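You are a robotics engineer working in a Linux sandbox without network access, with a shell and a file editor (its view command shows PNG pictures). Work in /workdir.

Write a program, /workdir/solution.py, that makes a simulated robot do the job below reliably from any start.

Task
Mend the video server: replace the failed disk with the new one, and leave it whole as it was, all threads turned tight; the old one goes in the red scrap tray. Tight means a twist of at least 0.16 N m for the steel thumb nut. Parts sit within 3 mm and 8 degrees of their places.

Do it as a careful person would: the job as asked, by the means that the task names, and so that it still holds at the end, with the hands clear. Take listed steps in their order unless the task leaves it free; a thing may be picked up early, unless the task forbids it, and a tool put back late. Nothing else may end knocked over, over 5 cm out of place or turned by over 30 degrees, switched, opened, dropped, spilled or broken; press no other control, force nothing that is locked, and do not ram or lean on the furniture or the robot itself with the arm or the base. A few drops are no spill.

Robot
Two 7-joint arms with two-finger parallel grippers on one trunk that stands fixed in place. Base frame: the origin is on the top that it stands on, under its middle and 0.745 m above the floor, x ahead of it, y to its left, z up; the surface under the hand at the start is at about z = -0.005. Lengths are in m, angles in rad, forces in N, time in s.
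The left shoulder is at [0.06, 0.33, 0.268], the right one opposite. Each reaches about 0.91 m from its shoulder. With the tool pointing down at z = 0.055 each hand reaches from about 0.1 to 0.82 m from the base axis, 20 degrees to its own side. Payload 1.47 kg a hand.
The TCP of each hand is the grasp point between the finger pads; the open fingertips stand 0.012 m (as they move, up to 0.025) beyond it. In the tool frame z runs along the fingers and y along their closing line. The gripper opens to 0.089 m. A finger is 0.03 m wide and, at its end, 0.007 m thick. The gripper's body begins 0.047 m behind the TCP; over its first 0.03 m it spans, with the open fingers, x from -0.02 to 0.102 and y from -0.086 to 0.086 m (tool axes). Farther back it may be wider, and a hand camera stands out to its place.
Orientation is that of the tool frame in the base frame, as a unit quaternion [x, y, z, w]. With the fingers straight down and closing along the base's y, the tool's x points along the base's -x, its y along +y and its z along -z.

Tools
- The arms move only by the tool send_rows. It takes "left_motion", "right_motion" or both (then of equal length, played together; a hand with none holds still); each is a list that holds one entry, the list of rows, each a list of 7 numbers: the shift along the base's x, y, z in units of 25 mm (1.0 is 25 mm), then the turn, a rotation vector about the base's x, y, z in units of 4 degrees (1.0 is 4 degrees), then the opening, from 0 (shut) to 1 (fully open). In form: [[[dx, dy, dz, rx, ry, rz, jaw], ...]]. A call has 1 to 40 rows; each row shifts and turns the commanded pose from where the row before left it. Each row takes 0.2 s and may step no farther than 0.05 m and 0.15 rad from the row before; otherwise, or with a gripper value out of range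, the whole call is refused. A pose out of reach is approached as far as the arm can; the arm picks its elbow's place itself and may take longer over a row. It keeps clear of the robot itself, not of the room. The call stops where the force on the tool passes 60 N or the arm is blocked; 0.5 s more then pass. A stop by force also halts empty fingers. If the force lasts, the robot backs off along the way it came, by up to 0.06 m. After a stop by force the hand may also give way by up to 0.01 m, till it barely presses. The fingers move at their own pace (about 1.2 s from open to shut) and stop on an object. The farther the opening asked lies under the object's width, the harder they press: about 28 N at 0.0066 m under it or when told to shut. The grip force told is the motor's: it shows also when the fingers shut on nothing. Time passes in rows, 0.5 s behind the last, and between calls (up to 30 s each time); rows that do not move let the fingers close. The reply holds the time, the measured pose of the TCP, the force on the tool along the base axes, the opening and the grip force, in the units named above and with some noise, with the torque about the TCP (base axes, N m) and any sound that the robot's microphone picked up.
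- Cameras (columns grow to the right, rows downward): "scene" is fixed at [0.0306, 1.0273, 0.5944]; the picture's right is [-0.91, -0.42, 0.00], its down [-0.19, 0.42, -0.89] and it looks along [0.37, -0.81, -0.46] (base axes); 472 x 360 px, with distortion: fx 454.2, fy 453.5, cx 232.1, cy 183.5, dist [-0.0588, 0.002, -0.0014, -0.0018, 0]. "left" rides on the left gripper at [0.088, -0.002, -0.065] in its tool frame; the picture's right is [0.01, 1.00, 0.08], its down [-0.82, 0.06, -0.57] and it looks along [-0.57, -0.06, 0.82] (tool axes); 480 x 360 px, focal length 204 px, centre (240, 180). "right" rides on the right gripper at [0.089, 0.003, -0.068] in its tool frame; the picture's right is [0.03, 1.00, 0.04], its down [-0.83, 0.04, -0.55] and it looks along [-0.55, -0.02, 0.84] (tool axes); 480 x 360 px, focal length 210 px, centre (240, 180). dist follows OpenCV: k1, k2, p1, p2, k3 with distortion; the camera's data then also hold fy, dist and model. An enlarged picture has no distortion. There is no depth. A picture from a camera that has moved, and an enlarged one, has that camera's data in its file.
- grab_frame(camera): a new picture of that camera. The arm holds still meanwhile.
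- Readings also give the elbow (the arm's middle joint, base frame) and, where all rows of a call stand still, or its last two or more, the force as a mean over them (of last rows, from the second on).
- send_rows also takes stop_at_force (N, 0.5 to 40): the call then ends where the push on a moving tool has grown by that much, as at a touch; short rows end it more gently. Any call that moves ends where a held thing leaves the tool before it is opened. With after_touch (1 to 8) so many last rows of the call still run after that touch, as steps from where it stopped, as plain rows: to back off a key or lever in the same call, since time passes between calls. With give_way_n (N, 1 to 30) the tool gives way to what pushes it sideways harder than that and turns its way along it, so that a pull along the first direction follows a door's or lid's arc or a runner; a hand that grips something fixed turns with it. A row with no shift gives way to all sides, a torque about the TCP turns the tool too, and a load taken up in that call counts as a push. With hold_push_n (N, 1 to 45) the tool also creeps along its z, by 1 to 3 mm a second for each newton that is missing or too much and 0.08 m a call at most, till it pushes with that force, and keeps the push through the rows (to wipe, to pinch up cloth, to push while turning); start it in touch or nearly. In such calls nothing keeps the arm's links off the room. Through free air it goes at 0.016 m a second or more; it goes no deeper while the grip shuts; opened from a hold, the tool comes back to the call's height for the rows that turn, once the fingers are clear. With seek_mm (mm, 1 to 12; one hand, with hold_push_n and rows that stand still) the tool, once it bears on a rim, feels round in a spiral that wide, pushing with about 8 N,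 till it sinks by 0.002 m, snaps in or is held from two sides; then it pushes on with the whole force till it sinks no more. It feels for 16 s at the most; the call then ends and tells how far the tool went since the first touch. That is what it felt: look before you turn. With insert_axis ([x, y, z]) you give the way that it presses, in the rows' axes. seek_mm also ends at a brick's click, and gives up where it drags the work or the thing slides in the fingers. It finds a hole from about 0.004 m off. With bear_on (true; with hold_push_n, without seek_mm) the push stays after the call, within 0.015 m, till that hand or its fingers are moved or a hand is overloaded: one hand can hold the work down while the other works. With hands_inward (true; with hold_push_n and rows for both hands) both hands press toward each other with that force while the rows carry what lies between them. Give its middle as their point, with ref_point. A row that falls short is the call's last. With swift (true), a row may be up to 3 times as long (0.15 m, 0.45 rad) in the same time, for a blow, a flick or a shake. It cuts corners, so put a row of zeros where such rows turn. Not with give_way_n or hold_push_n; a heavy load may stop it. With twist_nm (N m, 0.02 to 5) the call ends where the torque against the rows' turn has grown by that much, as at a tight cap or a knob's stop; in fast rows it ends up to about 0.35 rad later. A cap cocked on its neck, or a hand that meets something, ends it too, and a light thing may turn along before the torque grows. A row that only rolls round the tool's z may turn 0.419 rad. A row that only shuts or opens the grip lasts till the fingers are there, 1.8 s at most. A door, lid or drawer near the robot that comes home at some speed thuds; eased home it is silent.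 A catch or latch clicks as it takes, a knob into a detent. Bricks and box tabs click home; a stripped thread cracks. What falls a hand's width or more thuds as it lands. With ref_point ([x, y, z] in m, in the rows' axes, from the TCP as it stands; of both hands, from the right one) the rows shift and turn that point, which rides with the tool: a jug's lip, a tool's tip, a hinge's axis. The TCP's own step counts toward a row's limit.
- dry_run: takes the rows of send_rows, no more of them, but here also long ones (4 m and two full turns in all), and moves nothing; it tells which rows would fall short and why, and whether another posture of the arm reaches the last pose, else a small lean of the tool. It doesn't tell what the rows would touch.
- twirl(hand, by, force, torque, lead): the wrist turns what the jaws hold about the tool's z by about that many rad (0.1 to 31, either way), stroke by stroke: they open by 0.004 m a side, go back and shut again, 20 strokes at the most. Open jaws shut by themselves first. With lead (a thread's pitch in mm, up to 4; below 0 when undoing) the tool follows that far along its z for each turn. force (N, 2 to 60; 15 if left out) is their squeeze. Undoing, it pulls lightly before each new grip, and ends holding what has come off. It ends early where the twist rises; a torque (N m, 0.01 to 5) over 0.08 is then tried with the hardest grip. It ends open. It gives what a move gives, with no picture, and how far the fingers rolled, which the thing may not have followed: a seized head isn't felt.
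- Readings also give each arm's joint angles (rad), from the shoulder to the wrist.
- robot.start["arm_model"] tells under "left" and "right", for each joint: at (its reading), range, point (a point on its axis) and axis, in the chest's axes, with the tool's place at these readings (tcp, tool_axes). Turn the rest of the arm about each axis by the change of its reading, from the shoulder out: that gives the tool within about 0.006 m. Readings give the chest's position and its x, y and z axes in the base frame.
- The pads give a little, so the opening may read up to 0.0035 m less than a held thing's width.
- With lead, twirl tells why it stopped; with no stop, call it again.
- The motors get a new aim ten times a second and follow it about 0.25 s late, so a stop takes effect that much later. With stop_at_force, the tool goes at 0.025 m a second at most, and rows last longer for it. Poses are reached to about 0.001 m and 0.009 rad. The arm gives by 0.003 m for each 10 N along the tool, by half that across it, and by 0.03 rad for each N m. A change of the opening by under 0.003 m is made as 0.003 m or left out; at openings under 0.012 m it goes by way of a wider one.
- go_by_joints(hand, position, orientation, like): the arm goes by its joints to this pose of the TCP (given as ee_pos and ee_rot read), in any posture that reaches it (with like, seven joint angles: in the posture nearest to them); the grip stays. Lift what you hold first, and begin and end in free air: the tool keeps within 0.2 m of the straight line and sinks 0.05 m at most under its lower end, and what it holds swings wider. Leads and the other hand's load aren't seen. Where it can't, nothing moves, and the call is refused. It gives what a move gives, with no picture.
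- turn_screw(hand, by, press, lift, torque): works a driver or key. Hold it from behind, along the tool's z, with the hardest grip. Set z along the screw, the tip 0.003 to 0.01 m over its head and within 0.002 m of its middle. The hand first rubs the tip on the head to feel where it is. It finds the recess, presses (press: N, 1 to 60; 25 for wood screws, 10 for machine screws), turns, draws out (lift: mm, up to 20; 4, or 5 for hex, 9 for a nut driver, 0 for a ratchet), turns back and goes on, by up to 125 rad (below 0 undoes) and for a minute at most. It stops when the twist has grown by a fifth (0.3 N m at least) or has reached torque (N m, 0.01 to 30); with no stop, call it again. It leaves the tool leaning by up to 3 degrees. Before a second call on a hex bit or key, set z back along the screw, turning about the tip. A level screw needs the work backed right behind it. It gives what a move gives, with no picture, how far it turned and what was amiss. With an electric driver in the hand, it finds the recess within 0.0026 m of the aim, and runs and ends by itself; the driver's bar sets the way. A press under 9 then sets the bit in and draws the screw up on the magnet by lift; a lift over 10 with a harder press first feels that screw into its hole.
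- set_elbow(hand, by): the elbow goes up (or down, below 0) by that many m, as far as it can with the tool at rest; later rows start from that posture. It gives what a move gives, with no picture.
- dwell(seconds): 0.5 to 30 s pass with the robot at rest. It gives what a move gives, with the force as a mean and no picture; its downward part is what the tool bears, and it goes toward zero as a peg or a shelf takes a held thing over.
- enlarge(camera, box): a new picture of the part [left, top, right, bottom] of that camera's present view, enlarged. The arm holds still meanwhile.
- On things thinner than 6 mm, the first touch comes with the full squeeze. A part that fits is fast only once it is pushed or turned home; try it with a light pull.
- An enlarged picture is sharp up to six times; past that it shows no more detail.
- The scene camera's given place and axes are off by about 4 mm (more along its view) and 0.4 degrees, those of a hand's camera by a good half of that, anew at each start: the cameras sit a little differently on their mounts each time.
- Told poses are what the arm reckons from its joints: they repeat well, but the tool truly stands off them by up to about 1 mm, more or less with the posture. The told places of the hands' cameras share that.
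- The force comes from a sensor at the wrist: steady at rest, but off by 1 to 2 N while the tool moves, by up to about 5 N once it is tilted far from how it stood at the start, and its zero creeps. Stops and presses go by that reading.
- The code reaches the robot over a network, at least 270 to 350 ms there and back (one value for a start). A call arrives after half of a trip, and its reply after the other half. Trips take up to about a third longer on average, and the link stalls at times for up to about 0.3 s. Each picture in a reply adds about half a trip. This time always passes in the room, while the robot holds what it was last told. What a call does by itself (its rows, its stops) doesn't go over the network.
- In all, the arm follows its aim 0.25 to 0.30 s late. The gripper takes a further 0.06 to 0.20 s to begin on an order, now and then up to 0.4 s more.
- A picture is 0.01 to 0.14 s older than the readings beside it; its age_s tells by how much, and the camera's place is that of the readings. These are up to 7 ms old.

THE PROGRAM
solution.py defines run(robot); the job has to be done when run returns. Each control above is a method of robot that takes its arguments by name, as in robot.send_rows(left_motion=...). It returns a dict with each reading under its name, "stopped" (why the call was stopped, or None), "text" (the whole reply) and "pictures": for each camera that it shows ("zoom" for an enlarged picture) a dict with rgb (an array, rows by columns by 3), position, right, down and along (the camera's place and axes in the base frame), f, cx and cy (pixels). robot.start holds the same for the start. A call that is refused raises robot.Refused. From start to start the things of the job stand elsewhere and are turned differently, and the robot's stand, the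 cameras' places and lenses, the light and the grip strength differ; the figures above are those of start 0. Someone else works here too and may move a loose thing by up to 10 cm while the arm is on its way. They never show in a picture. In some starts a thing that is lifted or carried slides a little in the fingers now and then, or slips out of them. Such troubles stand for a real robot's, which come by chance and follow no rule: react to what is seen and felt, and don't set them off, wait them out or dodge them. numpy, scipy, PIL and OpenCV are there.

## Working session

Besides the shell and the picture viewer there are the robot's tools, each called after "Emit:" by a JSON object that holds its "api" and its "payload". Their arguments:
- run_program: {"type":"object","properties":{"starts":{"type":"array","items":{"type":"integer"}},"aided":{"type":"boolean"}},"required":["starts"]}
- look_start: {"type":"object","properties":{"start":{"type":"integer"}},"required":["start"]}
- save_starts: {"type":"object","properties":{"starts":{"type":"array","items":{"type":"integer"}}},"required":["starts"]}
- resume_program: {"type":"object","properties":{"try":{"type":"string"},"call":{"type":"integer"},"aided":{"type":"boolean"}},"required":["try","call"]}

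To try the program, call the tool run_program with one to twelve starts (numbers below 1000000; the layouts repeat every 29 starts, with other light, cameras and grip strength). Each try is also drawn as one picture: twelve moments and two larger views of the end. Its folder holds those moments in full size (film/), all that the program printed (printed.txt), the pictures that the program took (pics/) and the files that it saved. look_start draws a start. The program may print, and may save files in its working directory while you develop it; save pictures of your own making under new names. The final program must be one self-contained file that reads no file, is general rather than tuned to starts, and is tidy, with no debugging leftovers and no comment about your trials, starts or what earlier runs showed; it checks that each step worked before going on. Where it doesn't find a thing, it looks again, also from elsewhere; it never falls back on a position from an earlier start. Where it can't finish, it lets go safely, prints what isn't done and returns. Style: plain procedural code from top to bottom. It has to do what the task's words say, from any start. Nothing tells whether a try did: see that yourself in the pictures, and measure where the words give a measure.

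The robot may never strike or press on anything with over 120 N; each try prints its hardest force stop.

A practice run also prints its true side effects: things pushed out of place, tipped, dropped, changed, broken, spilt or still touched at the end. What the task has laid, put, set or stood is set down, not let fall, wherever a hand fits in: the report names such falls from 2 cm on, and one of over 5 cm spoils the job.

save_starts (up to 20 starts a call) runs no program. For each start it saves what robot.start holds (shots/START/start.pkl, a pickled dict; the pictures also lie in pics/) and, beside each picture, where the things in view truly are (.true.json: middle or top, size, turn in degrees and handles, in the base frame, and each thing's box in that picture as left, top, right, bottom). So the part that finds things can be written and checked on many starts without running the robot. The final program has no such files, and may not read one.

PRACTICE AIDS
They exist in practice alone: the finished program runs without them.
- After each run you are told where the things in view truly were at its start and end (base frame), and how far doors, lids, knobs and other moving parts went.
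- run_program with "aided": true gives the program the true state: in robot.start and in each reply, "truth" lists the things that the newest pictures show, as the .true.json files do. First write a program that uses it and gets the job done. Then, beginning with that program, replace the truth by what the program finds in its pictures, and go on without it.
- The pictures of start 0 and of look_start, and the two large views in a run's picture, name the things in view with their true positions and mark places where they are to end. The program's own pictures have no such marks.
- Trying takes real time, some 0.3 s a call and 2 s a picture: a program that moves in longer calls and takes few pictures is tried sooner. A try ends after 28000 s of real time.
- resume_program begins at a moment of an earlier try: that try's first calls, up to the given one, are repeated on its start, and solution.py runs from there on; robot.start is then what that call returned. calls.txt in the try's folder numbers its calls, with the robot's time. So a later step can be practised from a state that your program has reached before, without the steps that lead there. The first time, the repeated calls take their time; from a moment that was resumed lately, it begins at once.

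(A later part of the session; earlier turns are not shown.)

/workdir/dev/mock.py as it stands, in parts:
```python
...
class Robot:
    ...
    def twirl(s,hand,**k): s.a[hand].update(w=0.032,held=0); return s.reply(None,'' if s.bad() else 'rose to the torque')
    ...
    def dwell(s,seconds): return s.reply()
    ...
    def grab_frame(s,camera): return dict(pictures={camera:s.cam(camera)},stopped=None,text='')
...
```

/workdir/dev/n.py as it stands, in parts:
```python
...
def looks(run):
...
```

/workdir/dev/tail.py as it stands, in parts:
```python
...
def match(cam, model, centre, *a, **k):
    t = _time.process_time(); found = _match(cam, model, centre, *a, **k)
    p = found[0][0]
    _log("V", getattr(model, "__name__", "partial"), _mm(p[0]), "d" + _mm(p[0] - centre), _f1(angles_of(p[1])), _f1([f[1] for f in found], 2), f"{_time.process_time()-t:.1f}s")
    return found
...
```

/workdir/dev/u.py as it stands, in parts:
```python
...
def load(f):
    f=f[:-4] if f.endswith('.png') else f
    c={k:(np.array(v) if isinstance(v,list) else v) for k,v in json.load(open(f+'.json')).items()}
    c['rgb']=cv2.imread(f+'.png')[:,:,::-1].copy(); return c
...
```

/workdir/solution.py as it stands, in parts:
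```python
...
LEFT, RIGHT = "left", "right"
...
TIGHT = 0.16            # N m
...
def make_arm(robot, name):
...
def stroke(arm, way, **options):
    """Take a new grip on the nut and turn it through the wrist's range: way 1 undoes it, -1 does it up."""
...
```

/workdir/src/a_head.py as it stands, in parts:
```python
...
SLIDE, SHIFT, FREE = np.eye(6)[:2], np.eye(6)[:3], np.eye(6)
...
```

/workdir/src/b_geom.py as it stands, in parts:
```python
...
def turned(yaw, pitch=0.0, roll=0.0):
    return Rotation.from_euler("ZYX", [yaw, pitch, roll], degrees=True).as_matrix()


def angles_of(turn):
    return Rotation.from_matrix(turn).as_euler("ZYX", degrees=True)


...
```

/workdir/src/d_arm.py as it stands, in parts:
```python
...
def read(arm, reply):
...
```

Emit:
{"api": "resume_program", "payload": {"try": "063_start2056", "call": 698, "aided": true}}

```text
start 2056: the program ran to its end; ended at 1662 s after 10 calls; force stops 0; side effects: none; picture: runs/065_start2056/film.png
truly, at the start (base frame, m): server lid middle [0.376, 0.094, 0.205], turned -94.0 degrees; new disk middle [0.342, -0.087, 0.092], turned 85.0 degrees; steel thumb nut middle [0.383, 0.187, 0.203], turned -94.0 degrees; steel thumb nut middle [0.37, 0.0, 0.203], turned -94.0 degrees; red scrap tray top [0.341, -0.23, 0.012], turned 87.0 degrees; video server middle [0.376, 0.094, 0.107], turned -94.0 degrees; red scrap tray middle [0.341, -0.23, 0.025], turned 87.0 degrees; grey kitting board middle [0.36, 0.102, 0.023], turned -95.0 degrees
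truly, at the end (base frame, m): server lid middle [0.38, 0.094, 0.204], turned -94.0 degrees; steel thumb nut middle [0.381, 0.187, 0.203], turned -30.0 degrees; steel thumb nut middle [0.369, 0.0, 0.203], turned -163.0 degrees; failed disk middle [0.341, -0.23, 0.096], turned -93.0 degrees; red scrap tray top [0.341, -0.23, 0.012], turned 87.0 degrees; video server middle [0.375, 0.094, 0.107], turned -94.0 degrees; grey kitting board middle [0.36, 0.103, 0.023], turned -95.0 degrees; red scrap tray middle [0.341, -0.23, 0.025], turned 87.0 degrees; server leaflet middle [0.672, 0.405, 0.13], turned -96.0 degrees
server lid [0.38, 0.094, 0.204] [0.212, 0.135, 0.024] -94.0 0 [0.192, 0.216]
steel thumb nut [0.381, 0.187, 0.203] [0.024, 0.024, 0.016] -30.0 0 [0.195, 0.211]
steel thumb nut [0.369, 0.0, 0.203] [0.024, 0.024, 0.016] -163.0 0 [0.195, 0.211]
video server [0.375, 0.094, 0.107] [0.212, 0.135, 0.199] -94.0 0 [0.008, 0.207]
server lid [0.38, 0.094, 0.204] [0.212, 0.135, 0.024] -94.0 0 [0.192, 0.216]
steel thumb nut [0.381, 0.187, 0.203] [0.024, 0.024, 0.016] -30.0 0 [0.195, 0.211]
steel thumb nut [0.369, 0.0, 0.203] [0.024, 0.024, 0.016] -163.0 0 [0.195, 0.211]
video server [0.375, 0.094, 0.107] [0.212, 0.135, 0.199] -94.0 0 [0.008, 0.207]
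```

```bash
cd /workdir && ls runs/065_start2056/pics && cat dev/mont.py && python3 - <<'E'
from PIL import Image
import glob
fs=sorted(glob.glob('/workdir/runs/065_start2056/pics/*right.png'))[-2:]
im=Image.new('RGB',(1440,540))
for i,f in enumerate(fs): im.paste(Image.open(f).resize((720,540),Image.LANCZOS).point(lambda v:int(255*(v/255)**0.6)),(720*i,0))
im.save('/workdir/dev/s.png')
E
```

```text
765_right.json
765_right.png
769_right.json
769_right.png
773_right.json
773_right.png
import sys,glob
from PIL import Image, ImageDraw
def mont(items,out='dev/s.png',cols=4,w=320,h=240):
    rows=(len(items)+cols-1)//cols
    M=Image.new('RGB',(cols*w,rows*h))
    for i,p in enumerate(items):
        im=Image.open(p).convert('RGB'); im.thumbnail((w,h))
        ImageDraw.Draw(im).text((3,3),p.split('_start')[1],fill=(255,255,0))
        M.paste(im,((i%cols)*w,(i//cols)*h))
    M.save(out)
if __name__=='__main__':
    items=[];cols=4
    for a in sys.argv[1:]:
        if a.startswith('c'): cols=int(a[1:])
        elif '_' in a: d='runs/'+a
        else: items+=glob.glob(f'{d}/pics/{int(a):03d}_*.png')
    mont(items,cols=cols,w=1280//cols,h=960//cols)
```

View /workdir/dev/s.png

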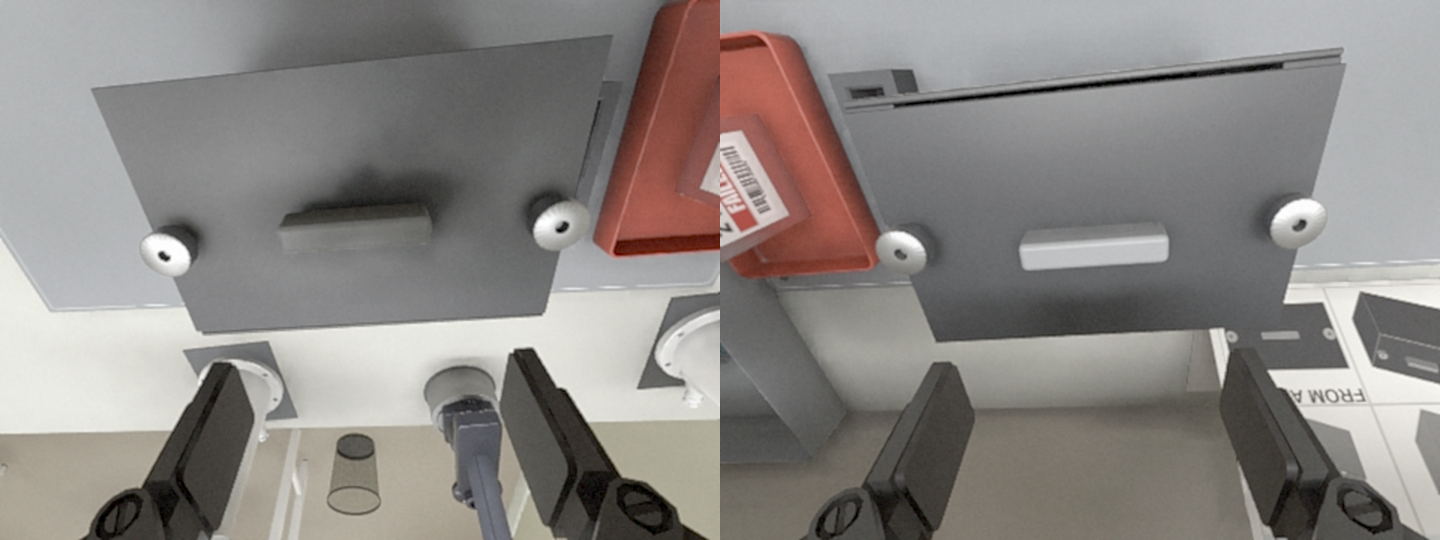

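```bash
cd /workdir && python3 - <<'E'
import json,glob,numpy as np
calls=open('runs/063_start2056/calls.txt').read().split('\n')
pc=[c.split() for c in calls if c and c.split()[3] in('enlarge','grab_frame')]
fs=sorted(glob.glob('runs/063_start2056/pics/*.json')); fs=[f for f in fs if '000_' not in f and 'true' not in f]
print(len(pc),len(fs))
print([c.split()[0] for c in calls if 'twirl' in c])
out=[]
for f in fs:
    j=json.load(open(f)); n=f.split('/')[-1]
    if int(n[:3])>340: out.append(f"{n[:5]}{np.round(np.array(j['position'])*100).astype(int).tolist()}f{j.get('f',j.get('fx',0)):.0f}".replace(' ',''))
print(' '.join(out[:40]))
print([c[0] for c in pc if 330<int(c[0])<480])
E
```

```text
157 157
['379', '381', '683', '685']
351_z[37,-3,36]f254 353_z[38,9,33]f1326 356_z[36,-9,33]f1326 360_z[38,30,33]f421 370_l[37,-1,33]f221 378_z[38,22,36]f254 381_z[37,4,33]f892 386_l[28,22,44]f221 387_z[28,22,44]f1326 393_z[35,38,33]f1326 395_z[35,38,14]f674 401_z[35,38,10]f1326 407_z[39,9,33]f1326 408_z[39,9,33]f1326 415_z[38,22,36]f254 418_z[38,4,33]f892 420_z[39,9,33]f1090 446_z[38,22,36]f254 448_z[38,22,33]f884 452_l[34,22,44]f221 453_z[34,22,44]f1326 459_z[41,38,33]f1326 461_z[41,38,14]f680 467_z[41,38,10]f1326 473_z[39,22,36]f253 475_z[38,22,33]f884 479_l[34,22,44]f221 480_z[34,22,44]f1326 486_z[37,36,33]f1326 488_z[37,36,14]f686 502_z[39,22,36]f255 504_z[38,22,33]f884 507_l[31,46,44]f221 508_z[31,46,44]f1326 511_z[39,50,33]f1326 514_z[39,50,14]f676 532_l[31,46,44]f221 533_z[31,46,44]f1326 534_z[31,46,44]f1326 535_z[31,46,44]f1326
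['331', '335', '336', '342', '344', '350', '355', '356', '363', '366', '368', '392', '394', '398', '399', '404', '406', '412', '418', '420', '424', '425', '430', '432', '446', '448', '451', '452', '455', '457', '475', '476', '477', '478']
```

```bash
cd /workdir && python3 - <<'E'
from PIL import Image, ImageDraw
import glob
ns=[353,356,370,378,381,415]
im=Image.new('RGB',(1440,720))
for i,n in enumerate(ns):
    f=glob.glob(f'/workdir/runs/063_start2056/pics/{n:03d}_*.png')[0]
    a=Image.open(f).convert('RGB').resize((480,360),Image.LANCZOS).point(lambda v:int(255*(v/255)**0.7)); ImageDraw.Draw(a).text((3,3),str(n),fill=(255,255,0))
    im.paste(a,(480*(i%3),360*(i//3)))
im.save('/workdir/dev/s.png')
E
awk '$1>=320 && $1<=334' runs/063_start2056/calls.txt | tr '\n' ';'; sed -n 104,226p src/c_vision.py
```

```text
320 746.3 s grab_frame;321 747.9 s send_rows;322 751.4 s send_rows;323 752.5 s send_rows;324 754.7 s send_rows;325 756.0 s send_rows;326 759.3 s send_rows;327 762.7 s send_rows;328 763.1 s enlarge;329 764.9 s send_rows;330 767.2 s send_rows;331 767.5 s enlarge;332 771.4 s send_rows;333 774.2 s send_rows;334 776.9 s send_rows;
def make_part(name, model, radius, period, least, freedoms):
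    """A part is sought at all turns within its period, and counts as seen from the least support on."""
    return SimpleNamespace(name=name, model=model, radius=radius, period=period, least=least, freedoms=freedoms)


def open_server_part(bays):
    return make_part("server", partial(open_server_edges, bays=bays), 0.125, 180, 0.53, SLIDE_SPIN)


CLOSED_SERVER = make_part("server", closed_server_edges, 0.125, 180, 0.48, SLIDE_SPIN)
OPEN_SERVER = open_server_part(BAY_Y)
SEATED_LID = make_part("server", lid_edges, 0.125, 180, 0.45, FREE)
LOOSE_LID = make_part("lid", lid_edges, 0.125, 180, 0.5, FREE)
HELD_LID = make_part("lid", lid_edges, 0.125, 180, 0.35, FREE)
DISK = make_part("disk", disk_top_edges, 0.055, 360, 0.42, SLIDE_SPIN)
HELD_DISK = make_part("disk", held_disk_edges, 0.09, 180, 0.55, FREE)
NUT = make_part("nut", nut_top_edges, NUT_RADIUS, 0, 0.5, SHIFT)
HELD_NUT = make_part("nut", bore_edges, 0.006, 0, 0.5, SHIFT)
STUD = make_part("stud", stud_edges, 0.008, 0, 0.45, SLIDE)


# ---------------------------------------------------------------- pictures

def camera_axes(cam):
    return np.array([cam["right"], cam["down"], cam["along"]])


def project(cam, points):
    local = (points - cam["position"]) @ camera_axes(cam).T
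    return local[..., :2] / np.maximum(local[..., 2:], 1e-3) * cam["f"] + (cam["cx"], cam["cy"])


def edge_field(cam, blur):
    """Per pixel: the doubled direction of the colour gradient as (cos, sin), and its strength."""
    fields = cam.setdefault("fields", {})
    if blur not in fields:
        smooth = cv2.GaussianBlur(16 * np.sqrt(cam["rgb"].astype(np.float32) + 8), (0, 0), blur)
        gx = cv2.Sobel(smooth, cv2.CV_32F, 1, 0, scale=blur / 8)
        gy = cv2.Sobel(smooth, cv2.CV_32F, 0, 1, scale=blur / 8)
        xx, yy, xy = (gx * gx).mean(2), (gy * gy).mean(2), (gx * gy).mean(2)
        power = xx + yy + 1e-6
        fields[blur] = np.dstack([(xx - yy) / power, 2 * xy / power, np.sqrt(power)])
    return fields[blur]


def edge_response(field, u, v, du, dv):
    """How well the picture's edges at (u, v) run along (du, dv), from -1 to 1, and how strong they are."""
    got = cv2.remap(field, (u - 0.5).astype(np.float32), (v - 0.5).astype(np.float32), cv2.INTER_LINEAR)
    agree = ((dv * dv - du * du) * got[..., 0] - 2 * du * dv * got[..., 1]) / (du * du + dv * dv + 1e-9)
    return agree, got[..., 2]


def edge_scores(cam, model, spots, turn, blur):
    """The support, from -1 to 1, for the model standing at each of the spots."""
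    edges = model((cam["position"] - spots.mean(0)) @ turn)
    axes = camera_axes(cam)
    points = (axes @ turn @ edges[:, :3].T).astype(np.float32)
    along = (axes @ turn @ edges[:, 3:].T).astype(np.float32)
    origins = ((spots - cam["position"]) @ axes.T).astype(np.float32)
    scores = []
    for part in np.array_split(origins, len(origins) // 1000 + 1):
        depth = np.maximum(part[:, 2:] + points[2], 1e-3)
        x, y = (part[:, :1] + points[0]) / depth, (part[:, 1:2] + points[1]) / depth
        agree, strength = edge_response(edge_field(cam, blur), x * cam["f"] + cam["cx"], y * cam["f"] + cam["cy"],
                                        along[0] - x * along[2], along[1] - y * along[2])
        scores.append((agree * strength / (strength + 2.0)).mean(1))
    return np.concatenate(scores)


def drawn(cam, model, pose):
    """A model's edge points as arms from its origin, with their places and directions in the picture."""
    position, turn = pose
    edges = model((cam["position"] - position) @ turn)
    arms = edges[:, :3] @ turn.T
    at = project(cam, position + arms)
    return arms, at, unit(project(cam, position + arms + 1e-4 * edges[:, 3:] @ turn.T) - at)


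def weakest_support(cam, model, pose):
    """The support along the direction that has least of it; a straight edge alone gives none."""
    _, at, along = drawn(cam, model, pose)
    agree, strength = edge_response(edge_field(cam, 1.0), at[:, :1], at[:, 1:], along[:, :1], along[:, 1:])
    angles = np.radians(np.arange(0, 180, 15))
    shares = (along @ [np.cos(angles), np.sin(angles)]) ** 2
    return ((shares * agree * strength / (strength + 1.0)).sum(0) / shares.sum(0)).min()


def refine(cam, model, pose, freedoms, span):
    """Pull the model onto the edges within about span pixels. Gives the pose and its support."""
    position, turn = pose
    taps = np.linspace(-2.5, 2.5, 31)
    window = np.exp(-taps ** 2 / 2)
    for width in np.geomspace(max(span, 1.2), 1.2, 10):
        arms, at, along = drawn(cam, model, (position, turn))
        normal = np.c_[-along[:, 1], along[:, 0]]
        agree, strength = edge_response(edge_field(cam, 1.0), at[:, :1] + normal[:, :1] * taps * width,
                                        at[:, 1:] + normal[:, 1:] * taps * width, along[:, :1], along[:, 1:])
        mass = window * (strength * np.clip(agree, 0, 1) ** 2) ** 2
        contrast = np.sqrt(mass.sum(1) / window.sum())
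        weight = contrast / (contrast + 2.0)
        slopes = [((project(cam, position + arms + 1e-5 * (f[:3] + np.cross(f[3:], arms))) - at) * normal).sum(1)
                  for f in freedoms]
        rows = 1e5 * np.array(slopes) * weight
        gaps = weight * width * (mass @ taps) / (mass.sum(1) + 1e-6)
        change = np.linalg.solve(rows @ rows.T + 0.25 * np.eye(len(freedoms)), rows @ gaps) @ freedoms
        position, turn = position + change[:3], Rotation.from_rotvec(change[3:]).as_matrix() @ turn
    return (position, turn), edge_scores(cam, model, position[None], turn, 1.0)[0]


def match(cam, model, centre, reach, spacing, turns, freedoms, keep=4):
    """Search a level square about centre. Gives the refined best places as (pose, support), best first."""
    grid = np.arange(-round(reach / spacing), round(reach / spacing) + 1) * spacing
    spots = centre + np.array([(x, y, 0.0) for x in grid for y in grid])
    pixels = cam["f"] * spacing / np.linalg.norm(centre - cam["position"])
    blur = float(np.clip(round(0.6 * pixels), 1, 5))
    scores = np.array([edge_scores(cam, model, spots, turn, blur) for turn in turns])
    found = []
    for _ in range(keep):
        which, where = np.unravel_index(np.argmax(scores), scores.shape)
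        found.append(refine(cam, model, (spots[where], turns[which]), freedoms, 1.5 * blur))
        scores[max(which - 3, 0):which + 4, np.linalg.norm(spots - spots[where], axis=1) < 3.5 * spacing] = -1
    return sorted(found, key=lambda item: -item[1])
```

View /workdir/dev/s.png

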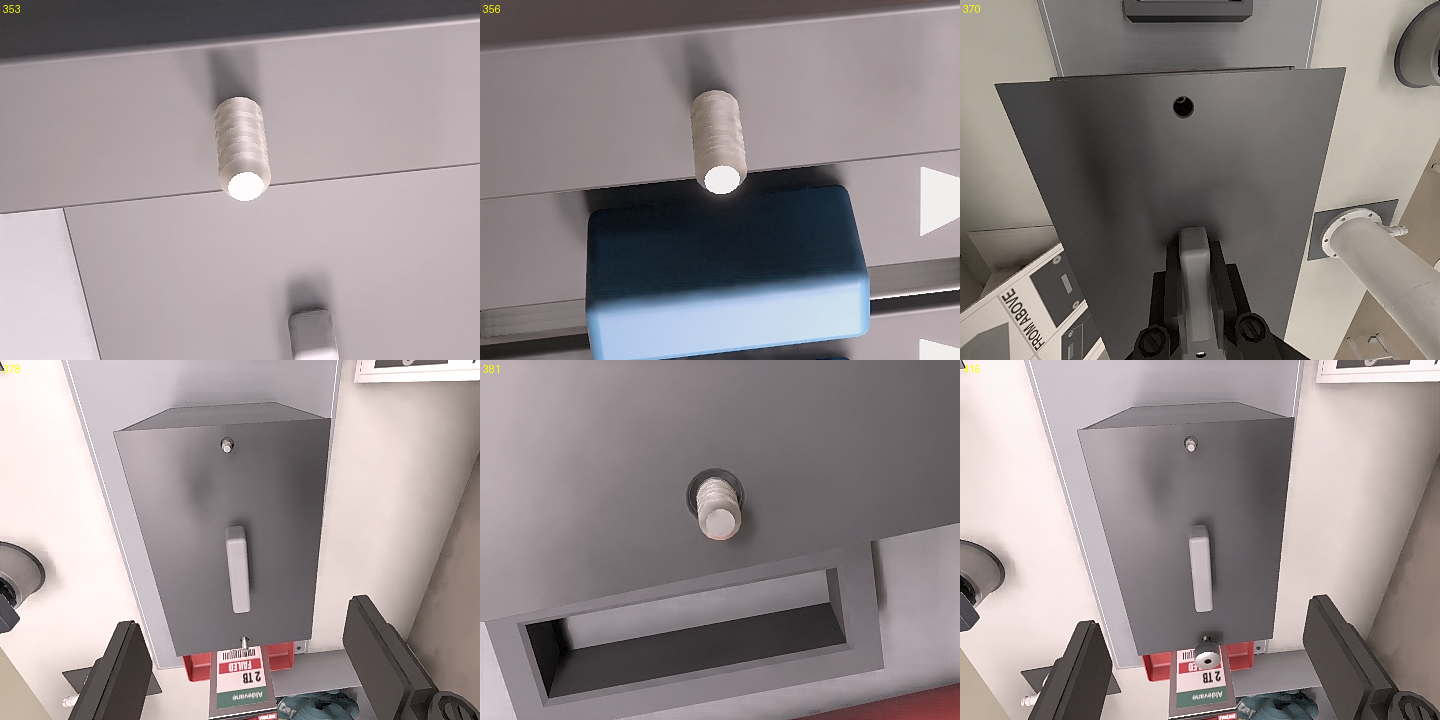

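```bash
cd /workdir && cat > dev/lidtrack.py <<'E'
import json,glob,sys,numpy as np
from PIL import Image
exec(''.join(open(f).read() for f in sorted(glob.glob('/workdir/src/*.py'))))
def load(f):
    j=json.load(open(f)); c={k:np.array(j[k]) for k in('position','right','down','along')}
    c.update(f=j['f'],cx=j['cx'],cy=j['cy'],rgb=np.array(Image.open(f[:-4]+'png').convert('RGB'))); return c
if __name__=='__main__':
    d=sys.argv[1]; x,y,z,yaw=map(float,sys.argv[2:6]); n0=int(sys.argv[6])
    for f in sorted(glob.glob(f'/workdir/runs/{d}/pics/*_zoom.json')):
        n=int(f.split('/')[-1].split('_')[0]); j=json.load(open(f))
        if n>=n0 and j['f']<300:
            c=load(f); p,s=match(c,lid_edges,np.array([x,y,z]),0.01,0.002,[turned(yaw)],FREE)[0]
            print(n,np.round(1000*p[0],1),np.round(angles_of(p[1]),2),round(s,2))
E
python3 dev/lidtrack.py 063_start2056 0.375 0.094 0.195 -4 372; ls runs/063_start2056/pics | grep png | awk -F_ '$1>535{printf "%s ",$1}'
```

```text
378 [376.2  92.1 197.2] [-3.93 -0.06  0.19] 0.66
415 [376.3  92.  197.2] [-3.71 -0.13  0.35] 0.65
446 [381.2  91.8 196.9] [-4.19 -0.06 -0.02] 0.66
473 [381.1  91.9 196.9] [-4.23  0.19  0.14] 0.65
502 [381.1  91.7 196.8] [-4.23  0.08  0.11] 0.64
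557 [381.1  91.9 196.9] [-4.19  0.16  0.07] 0.62
697 [381.2  92.  197. ] [-4.22  0.11  0.07] 0.63
730 [380.8  92.1 196.8] [-4.24  0.17 -0.05] 0.61
538 539 542 545 557 559 562 563 564 567 568 569 570 571 572 573 574 575 576 579 583 584 585 586 588 591 595 596 597 598 599 600 601 602 603 604 605 610 612 613 614 615 616 617 618 619 620 621 622 625 627 646 647 651 653 672 673 676 678 684 689 690 697 699 703 704 710 712 718 722 723 730 732 734 
```

```bash
cd /workdir && python3 dev/mont.py c3 063_start2056 420 446 448 && awk '$1>=366 && $1<=392' runs/063_start2056/calls.txt | tr '\n' ';'; cat dev/rs2.py | head -50; cat dev/mkrs.py | head -40
```

```text
366 834.2 s enlarge;367 835.8 s send_rows;368 836.2 s enlarge;369 837.9 s send_rows;370 840.5 s send_rows;371 842.3 s send_rows;372 845.4 s send_rows;373 852.8 s send_rows;374 860.1 s send_rows;375 867.2 s send_rows;376 874.8 s send_rows;377 881.9 s send_rows;378 889.6 s send_rows;379 947.0 s twirl;380 948.1 s send_rows;381 960.4 s twirl;382 961.5 s send_rows;383 962.8 s send_rows;384 964.5 s send_rows;385 966.2 s send_rows;386 970.0 s send_rows;387 971.1 s send_rows;388 972.3 s send_rows;389 973.4 s send_rows;390 976.0 s send_rows;391 978.5 s send_rows;392 978.9 s enlarge;
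def _run(robot):
    start = dict(robot.start, pictures={LEFT: robot.grab_frame(camera=LEFT)["pictures"][LEFT]})
    robot.__dict__["start"] = start
    left, scene = make_arm(robot, LEFT), make_scene()
    left.board, left.camera_fix, left.jaw = 0.0012, np.array([0.0004, -0.0029, 0.0024]), 0
    read(left, start); left.aim = left.place.copy()
    scene.server = np.array([0.295, 0.066, LID_LEVEL]), turned(1)
    scene.lid.spot = scene.server[0] + 0.027 * UP
    scene.nuts[0].spot = left.position
    global tip_nut
    real, nut = tip_nut, scene.nuts[0]
    def _plant(arm, scene, nut, pitch, x=0.467):
        global tip_nut
        tip_nut = real
        travel(arm, np.array([x, 0.336, 0.028]), 30)
        let_go(arm); rise(arm, CLEAR)
        raise Trouble("planted")
    tip_nut = _plant
    print(attempt("nut", take_nut_off, left, scene, nut))
    try:
        back_off(left); pick_up_nut(left, scene, nut); _plant(left, scene, nut, 0, 0.471)
    except Trouble as t:
        print(t)
    print(attempt("nut", take_nut_off, left, scene, nut))
    attempt("park", park, left)
# usage: mkrs.py run_dir nut_x nut_y nut_middle_z  -> prints the left camera_fix
exec(open('/workdir/dev/load.py').read())
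def fix_of(d,top):
    P=sorted(glob.glob(d+'/pics/*.png')); m=camof(d+'/pics/000_left.png')
    i=[k for k,p in enumerate(P) if p.endswith('left.png') and '000' not in p[-13:]][0]; eq=[]
    for p in P[i+1:i+5]:
        cam=camof(p); turn=camera_axes(cam).T@camera_axes(m)
        seen=candidates(cam,NUT,(np.array(top),UPRIGHT),0.024,6,SHIFT)[0][0]
        ray=unit(seen[0]-cam['position']); A=np.eye(3)-np.outer(ray,ray)
        eq.append((np.hstack([A,-A@turn]),A@seen[0]))
    return solve(eq+[(np.eye(6)[2],top[2])],0.001).round(5).tolist()
for s,top in (('2002',(.391,.229,.2102)),('2003',(.319,.208,.2112)),('2005',(.327,.238,.2132)),('2006',(.396,.218,.2052))):
    print(s,fix_of('runs/036_start'+s,top))
```

View /workdir/dev/s.png

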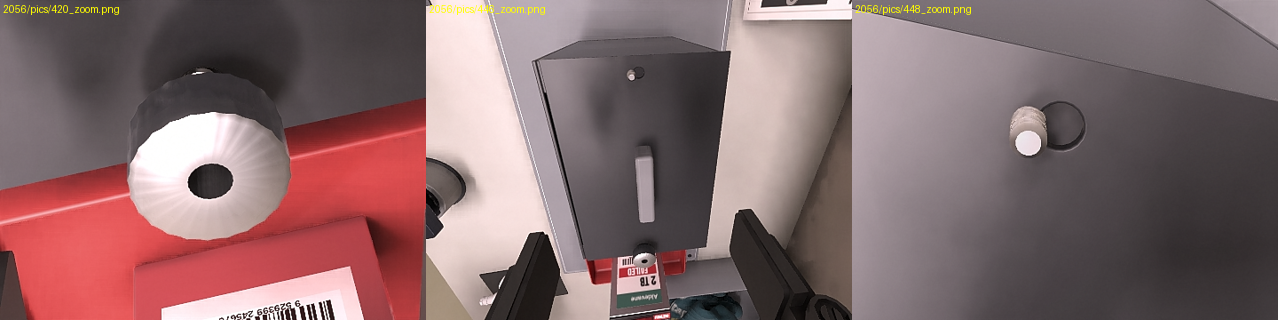

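```bash
cd /workdir && cat > dev/x10.py <<'E'
import numpy as np
def show(robot, tag, r):
    print(tag, f"t{r['time_s']:.0f}", np.round(1000 * np.array(r["left_ee_pos"]), 1), "F", r["left_wrist_force"], "T", r["left_ft_torque"], "w", r["left_grip_width"], "j7", r["left_joint angles"][6],
          [l[:140] for l in r["text"].split("\n") if not l.startswith(("chest", "left_", "right_", "time")) and "joints allow" not in l])
    for t in robot.grab_frame(camera="left").get("truth", []):
        if t["name"] in ("video server", "server lid") or t["name"] == "steel thumb nut" and t["centre"][2] > 0.1:
            print("   ", t["name"], t.get("centre"), t.get("yaw"), t.get("tilt"), end="")
    print()
E
cp dev/x10.py solution.py; cat >> solution.py <<'E'
def run(robot):
    show(robot, "start", robot.start)
    show(robot, "twirl", robot.twirl(hand="left", by=15.0, force=25.0, torque=1.9 * 0.16, lead=1.0))
E
```

```text
(no output)
```

Emit:
{"api": "resume_program", "payload": {"try": "063_start2056", "call": 378, "aided": true}}

```text
start 2056: the program ran to its end; ended at 948 s after 3 calls; force stops 0; side effects: the hand isn't clear of nvr lid; picture: runs/066_start2056/film.png
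truly, at the start (base frame, m): server lid middle [0.376, 0.094, 0.205], turned -94.0 degrees; new disk middle [0.342, -0.087, 0.092], turned 85.0 degrees; steel thumb nut middle [0.383, 0.187, 0.203], turned -94.0 degrees; steel thumb nut middle [0.37, 0.0, 0.203], turned -94.0 degrees; red scrap tray top [0.341, -0.23, 0.012], turned 87.0 degrees; video server middle [0.376, 0.094, 0.107], turned -94.0 degrees; red scrap tray middle [0.341, -0.23, 0.025], turned 87.0 degrees; grey kitting board middle [0.36, 0.102, 0.023], turned -95.0 degrees
truly, at the end (base frame, m): server lid middle [0.381, 0.094, 0.204], turned -94.0 degrees; steel thumb nut middle [0.369, 0.0, 0.203], turned -162.0 degrees; failed disk middle [0.341, -0.23, 0.096], turned -93.0 degrees; red scrap tray top [0.341, -0.23, 0.012], turned 87.0 degrees; video server middle [0.375, 0.094, 0.107], turned -94.0 degrees; grey kitting board middle [0.36, 0.103, 0.023], turned -95.0 degrees; red scrap tray middle [0.341, -0.23, 0.025], turned 87.0 degrees; teal t-shirt middle [0.487, -0.518, 0.042], its own corners (two of the hem, then the upper outer ends) [[0.474, -0.646, 0.003], [0.465, -0.504, 0.003], [0.603, -0.628, 0.002], [0.419, -0.587, 0.002]], the middle of its top edge [0.531, -0.389, 0.006], 13% lying open; grey tote middle [0.507, -0.519, 0.039], turned -5.0 degrees
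start t890 [369.3  -0.  225.6] F [0.5, -0.7, 0.8] T [-0.02, -0.14, -0.03] w 0.0232 j7 -2.229 []
    server lid [0.381, 0.094, 0.204] -94.0 0    steel thumb nut [0.369, 0.0, 0.205] 53.0 0    video server [0.375, 0.094, 0.107] -94.0 0
twirl t947 [3.687e+02 3.000e-01 2.235e+02] F [-0.4, 0.1, 1.0] T [0.01, -0.09, -0.02] w 0.0356 j7 0.323 ['fingers rolled: 9.809', 'strokes: 6', 'stopped: the twist at the wrist rose to the torque asked for']
    server lid [0.381, 0.094, 0.204] -94.0 0    steel thumb nut [0.369, 0.0, 0.203] -162.0 0    video server [0.375, 0.094, 0.107] -94.0 0
```

```bash
cd /workdir && cp dev/x10.py solution.py; cat >> solution.py <<'E'
def run(robot):
    show(robot, "start", robot.start)
    show(robot, "dwell", robot.dwell(seconds=20))
E
```

```text
(no output)
```

Emit:
{"api": "resume_program", "payload": {"try": "063_start2056", "call": 371, "aided": true}}

```text
start 2056: the program ran to its end; ended at 864 s after 3 calls; force stops 0; side effects: nvr nut1 is still touched; picture: runs/067_start2056/film.png
truly, at the start (base frame, m): server lid middle [0.376, 0.094, 0.205], turned -94.0 degrees; new disk middle [0.342, -0.087, 0.092], turned 85.0 degrees; steel thumb nut middle [0.383, 0.187, 0.203], turned -94.0 degrees; steel thumb nut middle [0.37, 0.0, 0.203], turned -94.0 degrees; red scrap tray top [0.341, -0.23, 0.012], turned 87.0 degrees; video server middle [0.376, 0.094, 0.107], turned -94.0 degrees; red scrap tray middle [0.341, -0.23, 0.025], turned 87.0 degrees; grey kitting board middle [0.36, 0.102, 0.023], turned -95.0 degrees
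truly, at the end (base frame, m): server lid middle [0.376, 0.094, 0.205], turned -94.0 degrees; steel thumb nut middle [0.407, 0.288, 0.015], turned -138.0 degrees; steel thumb nut middle [0.369, 0.0, 0.209], turned -2.0 degrees; failed disk middle [0.341, -0.23, 0.096], turned -93.0 degrees; red scrap tray top [0.341, -0.23, 0.012], turned 87.0 degrees; video server middle [0.375, 0.094, 0.107], turned -94.0 degrees; grey kitting board middle [0.36, 0.103, 0.023], turned -95.0 degrees; red scrap tray middle [0.341, -0.23, 0.025], turned 87.0 degrees; teal t-shirt middle [0.487, -0.518, 0.042], its own corners (two of the hem, then the upper outer ends) [[0.474, -0.646, 0.003], [0.465, -0.504, 0.003], [0.603, -0.628, 0.002], [0.419, -0.587, 0.002]], the middle of its top edge [0.531, -0.389, 0.006], 13% lying open; grey tote middle [0.507, -0.519, 0.039], turned -5.0 degrees
start t842 [ 3.688e+02 -1.000e-01  2.314e+02] F [-0.7, -0.2, 1.3] T [0.03, -0.15, -0.01] w 0.0235 j7 1.943 []
    server lid [0.376, 0.094, 0.205] -94.0 0    steel thumb nut [0.369, 0.0, 0.209] -2.0 0    video server [0.375, 0.094, 0.107] -94.0 0
dwell t864 [ 3.688e+02 -1.000e-01  2.314e+02] F [-0.5, -0.2, 1.3] T [0.04, -0.13, -0.03] w 0.0235 j7 1.943 []
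    server lid [0.376, 0.094, 0.205] -94.0 0    steel thumb nut [0.369, 0.0, 0.209] -2.0 0    video server [0.375, 0.094, 0.107] -94.0 0
```

```bash
cd /workdir && cat src/*.py dev/x10.py > solution.py; cat >> solution.py <<'E'
def run(robot):
    robot.start["pictures"] = robot.grab_frame(camera="left")["pictures"]
    arm = make_arm(robot, LEFT)
    arm.jaw, arm.tare, arm.taken_at = 0, np.array([-0.4, 0.1, 1.0]), arm.aim.copy()
    global read
    real = read
    def read(a, r):
        real(a, r); show(robot, "", r)
    for _ in range(7):
        stroke(arm, -1, twist_nm=1.5 * TIGHT)
E
```

```text
(no output)
```

Emit:
{"api": "resume_program", "payload": {"try": "063_start2056", "call": 371, "aided": true}}

```text
start 2056: the program ran to its end; ended at 894 s after 15 calls; force stops 0; side effects: nvr nut1 is still touched; picture: runs/068_start2056/film.png
truly, at the start (base frame, m): server lid middle [0.376, 0.094, 0.205], turned -94.0 degrees; new disk middle [0.342, -0.087, 0.092], turned 85.0 degrees; steel thumb nut middle [0.383, 0.187, 0.203], turned -94.0 degrees; steel thumb nut middle [0.37, 0.0, 0.203], turned -94.0 degrees; red scrap tray top [0.341, -0.23, 0.012], turned 87.0 degrees; video server middle [0.376, 0.094, 0.107], turned -94.0 degrees; red scrap tray middle [0.341, -0.23, 0.025], turned 87.0 degrees; grey kitting board middle [0.36, 0.102, 0.023], turned -95.0 degrees
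truly, at the end (base frame, m): server lid middle [0.376, 0.094, 0.205], turned -94.0 degrees; steel thumb nut middle [0.369, 0.0, 0.205], turned 47.0 degrees; failed disk middle [0.341, -0.23, 0.096], turned -93.0 degrees; red scrap tray top [0.341, -0.23, 0.012], turned 87.0 degrees; video server middle [0.375, 0.094, 0.107], turned -94.0 degrees; grey kitting board middle [0.36, 0.102, 0.023], turned -95.0 degrees; red scrap tray middle [0.341, -0.23, 0.025], turned 87.0 degrees; teal t-shirt middle [0.487, -0.518, 0.042], its own corners (two of the hem, then the upper outer ends) [[0.474, -0.646, 0.003], [0.465, -0.504, 0.003], [0.603, -0.628, 0.002], [0.419, -0.587, 0.002]], the middle of its top edge [0.531, -0.389, 0.006], 13% lying open; grey tote middle [0.507, -0.519, 0.039], turned -5.0 degrees
 t846 [3.692e+02 2.000e-01 2.302e+02] F [-0.8, -0.5, 1.1] T [0.06, -0.14, -0.01] w 0.0235 j7 -2.234 []
    server lid [0.376, 0.094, 0.205] -94.0 0    steel thumb nut [0.369, 0.0, 0.209] 108.0 0    video server [0.375, 0.094, 0.107] -94.0 0
 t854 [ 3.695e+02 -2.000e-01  2.294e+02] F [-0.2, 0.4, 1.1] T [0.05, -0.09, -0.03] w 0.0241 j7 -2.231 []
    server lid [0.376, 0.094, 0.205] -94.0 0    steel thumb nut [0.369, 0.0, 0.208] -142.0 0    video server [0.375, 0.094, 0.107] -94.0 0
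 t862 [369.   -0.  228.3] F [-0.8, -0.2, 0.7] T [0.05, -0.13, 0.01] w 0.0235 j7 -2.229 []
    server lid [0.376, 0.094, 0.205] -94.0 0    steel thumb nut [0.369, 0.0, 0.207] -33.0 0    video server [0.375, 0.094, 0.107] -94.0 0
 t869 [369.   -0.  227.8] F [-1.0, -0.4, 1.0] T [0.08, -0.1, -0.01] w 0.0235 j7 -2.227 []
    server lid [0.376, 0.094, 0.205] -94.0 0    steel thumb nut [0.369, 0.0, 0.207] 78.0 0    video server [0.375, 0.094, 0.107] -94.0 0
 t877 [369.5   0.  227. ] F [2.1, 1.2, 1.2] T [0.05, -0.12, 0.0] w 0.0241 j7 -2.224 []
    server lid [0.376, 0.094, 0.205] -94.0 0    steel thumb nut [0.369, 0.0, 0.206] -172.0 0    video server [0.375, 0.094, 0.107] -94.0 0
 t885 [3.689e+02 2.000e-01 2.260e+02] F [-3.9, 1.9, 2.1] T [-0.02, -0.15, 0.01] w 0.0235 j7 -2.232 []
    server lid [0.376, 0.094, 0.205] -94.0 0    steel thumb nut [0.369, 0.0, 0.205] -63.0 0    video server [0.375, 0.094, 0.107] -94.0 0
 t893 [3.689e+02 2.000e-01 2.256e+02] F [-0.6, 0.3, 1.0] T [0.05, -0.08, -0.04] w 0.0235 j7 -2.232 []
    server lid [0.376, 0.094, 0.205] -94.0 0    steel thumb nut [0.369, 0.0, 0.205] 47.0 0    video server [0.375, 0.094, 0.107] -94.0 0
```

```bash
cd /workdir && cp old/solution_final_063.py solution.py && cat > dev/lidstat.py <<'E'
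import re,glob,sys,numpy as np
def vec(s): return np.array([float(x) for x in s.split(',')])
for pat in sys.argv[1:]:
  for d in sorted(glob.glob(f'/workdir/runs/{pat}_*')):
    try: L=open(d+'/log.txt').read().split('\n')
    except OSError: continue
    lid=None; before=[]; after=[]; looks=[]; placed=False; last=None
    for l in L:
        if '<put_lid_on' in l: placed=True; looks=[]
        m=re.search(r'V lid_edges \((.*?)\) d\(.*?\) \((.*?)\)',l)
        if m: last=vec(m[1]),vec(m[2])
        if 'R look_at_lid' in l:
            lid=last
            if placed: looks.append(lid)
        m=re.search(r'R nut_on_stud \((.*?)\)',l)
        if m and lid:
            t=vec(m[1]); a=np.radians(lid[1][0]); s=np.sign(t[1]-lid[0][1]); hole=lid[0][:2]+s*94*np.array([-np.sin(a),np.cos(a)])
            (after if placed else before).append(hole-t[:2])
    f=lambda v:'(%.1f,%.1f)'%(v[0],v[1])
    if looks: print(d[-4:],'before',*map(f,before[:2]),'after',*map(f,after[:2]),'drift',*[f(b[0]-a[0]) for a,b in zip(looks,looks[1:])][:3],'yaw %.1f'%(looks[-1][1][0]-looks[0][1][0]))
E
python3 dev/lidstat.py 062 053 047
```

```text
2048 before (-0.4,-0.4) (-0.0,-0.1) after (1.5,1.3) (1.0,1.3) drift (0.2,-0.2) (0.0,-0.1) (0.1,0.2) yaw -0.1
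2049 before (0.2,-0.4) (0.3,-0.1) after (0.6,0.8) (1.1,1.3) drift (0.2,-0.2) (-0.1,0.5) (0.1,-0.2) yaw 0.0
2050 before (0.2,-0.6) (-0.2,-0.5) after (-0.1,0.6) (-0.6,0.8) drift (0.1,0.2) (-0.2,-0.1) (0.1,0.4) yaw -0.1
2051 before (-0.5,0.2) (-0.2,-0.1) after (0.2,0.9) (1.6,0.6) drift (0.1,0.2) (-0.2,0.1) (0.1,-0.4) yaw -0.2
2052 before (-0.7,-0.0) (0.3,0.0) after (0.3,1.0) (-0.4,1.8) drift (-0.1,-0.4) (0.2,0.2) (-0.1,0.1) yaw 0.0
2053 before (-1.2,0.5) (0.2,0.4) after (1.1,0.6) (0.5,0.8) drift (0.5,0.1) (0.1,0.0) (-0.2,0.2) yaw 0.0
2054 before (-0.9,-0.0) (-0.0,0.0) after (-0.0,0.4) (-1.2,1.5) drift (-1.0,0.3) (-0.5,0.6) (-0.1,0.5) yaw -0.5
2055 before (-0.3,-0.1) (-0.1,-0.2) after (-0.7,0.7) (1.0,0.4) drift (0.0,-0.2) (1.2,-0.1) (0.3,0.2) yaw 0.1
2063 before (-0.7,0.0) (-0.2,0.3) after (0.6,1.6) (0.4,1.5) drift (0.3,-0.3) (-0.1,0.5) (-0.2,-0.4) yaw -0.1
2077 before (-0.1,-0.2) (0.7,-0.4) after (0.2,1.4) (0.1,1.1) drift (0.1,0.0) (-0.2,0.0) (-0.1,0.4) yaw -0.1
2092 before (0.1,0.0) (-0.3,-0.1) after (-0.7,1.1) (0.1,1.8) drift (-0.1,0.2) (-0.1,-0.3) (0.0,0.5) yaw -0.5
2106 before (0.8,0.2) (-0.4,-0.3) after (-0.9,0.7) (0.7,0.7) drift (-0.2,0.0) (-0.2,0.1) (0.3,-0.1) yaw -0.3
2020 before (-0.6,0.3) (-0.0,0.3) after (-1.1,-0.3) (-1.1,-0.1) drift (-0.2,0.1) (0.1,0.1) (0.0,0.0) yaw -0.1
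2021 before (-0.8,-0.2) (-0.3,-0.6) after (1.8,0.2) (0.6,-0.8) drift (0.2,0.0) (-0.3,-0.1) (0.0,-0.2) yaw 0.2
2022 before (0.6,0.1) (-0.0,-0.2) after (-0.7,1.1) (1.4,1.4) drift (-0.2,0.2) (-0.4,0.0) (0.4,-0.2) yaw -0.2
2023 before (-1.2,-0.2) (0.1,0.1) after (0.4,0.8) (0.9,0.6) drift (-0.3,-0.1) (0.3,0.0) (-0.2,0.0) yaw -0.1
2024 before (-0.8,0.5) (-0.7,0.4) after (0.7,0.7) (0.1,0.6) drift (-0.2,0.0) (0.6,-0.5) (-0.6,0.3) yaw -0.2
2030 before (0.0,-0.2) (-0.0,0.0) after (0.3,1.4) (0.5,1.5) drift (0.2,0.0) (-0.3,0.1) (-0.1,0.1) yaw -0.5
2031 before (-0.1,-0.0) (0.3,-0.0) after (0.5,1.4) (0.2,1.3) drift (-0.3,-0.1) (0.1,0.0) (0.0,0.2) yaw -0.3
2032 before (-0.6,-0.1) (0.4,0.2) after (-0.2,0.5) (-0.8,0.3) drift (-1.5,-1.2) (-0.1,0.0) (0.4,0.4) yaw 0.1
2033 before (-0.3,0.5) (-0.7,0.5) after (-1.4,0.5) (-0.9,0.7) drift (0.0,0.3) (-0.9,0.3) (0.1,-0.5) yaw 0.0
2034 before (-0.1,0.1) (-0.4,0.1) after (0.1,0.1) (-1.0,1.0) drift (-0.4,0.0) (-2.2,-0.1) (0.2,0.3) yaw 0.1
2035 before (0.0,0.8) (0.1,0.5) after (1.0,0.6) (1.4,0.6) drift (0.2,0.1) (-0.1,-0.1) (0.1,0.0) yaw -0.2
2036 before (-0.1,-0.2) (-0.7,0.1) after (-1.2,1.0) (1.1,0.5) drift (0.1,0.0) (-0.1,0.7) (0.2,-0.7) yaw -0.9
2008 before (-0.6,0.3) (-0.1,0.3) after (0.4,-0.1) (-0.5,0.2) drift (0.3,-0.1) (-0.1,-0.3) (0.0,0.2) yaw -0.2
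2009 before (0.4,0.2) (-0.2,0.8) after (-1.4,0.4) (0.2,-0.1) drift (-0.1,0.0) (0.3,-1.1) (0.1,0.4) yaw 0.2
2010 before (-1.0,0.0) (0.1,0.7) after (0.4,0.4) (-0.1,0.2) drift (0.0,0.6) (0.4,-0.4) (-0.1,0.4) yaw 0.1
2011 before (0.2,-0.0) (0.5,-0.0) after (-0.2,0.4) (0.4,0.1) drift (0.0,-0.1) (-0.2,0.1) (0.1,-0.2) yaw 0.0
2012 before (0.2,0.1) (-0.4,0.2) after (0.3,0.6) (-0.1,0.8) drift (-0.1,-0.2) (0.2,0.0) (-0.1,-0.2) yaw -0.2
2013 before (-0.5,-1.0) (0.9,-0.5) after (-0.1,1.8) (0.4,1.6) drift (0.4,0.3) (-0.3,-0.1) (0.1,0.0) yaw -0.1
2014 before (-0.3,0.1) (-0.3,0.0) after (-0.9,0.9) (-0.8,1.7) drift (0.0,0.2) (0.0,-0.4) (0.0,0.6) yaw -0.1
2015 before (-0.9,0.8) (-0.2,0.7) after (1.0,0.1) (0.9,0.5) drift (0.8,-0.1) (0.0,0.3) (0.3,0.0) yaw -0.3
2016 before (-1.6,0.5) (0.2,0.3) after (-0.3,-0.2) (-1.4,-0.8) drift (0.0,0.3) (0.0,0.0) (0.2,0.1) yaw -0.1
2017 before (0.3,-0.2) (-0.5,0.2) after (-0.3,0.1) (-0.2,0.2) drift (0.0,0.0) (-0.5,0.0) (0.3,0.0) yaw -0.3
2019 before (0.2,-0.1) (-0.6,-0.5) after (-0.8,1.3) (-0.2,1.7) drift (0.0,0.1) (-0.3,-0.3) (-0.1,0.8) yaw -0.1
```

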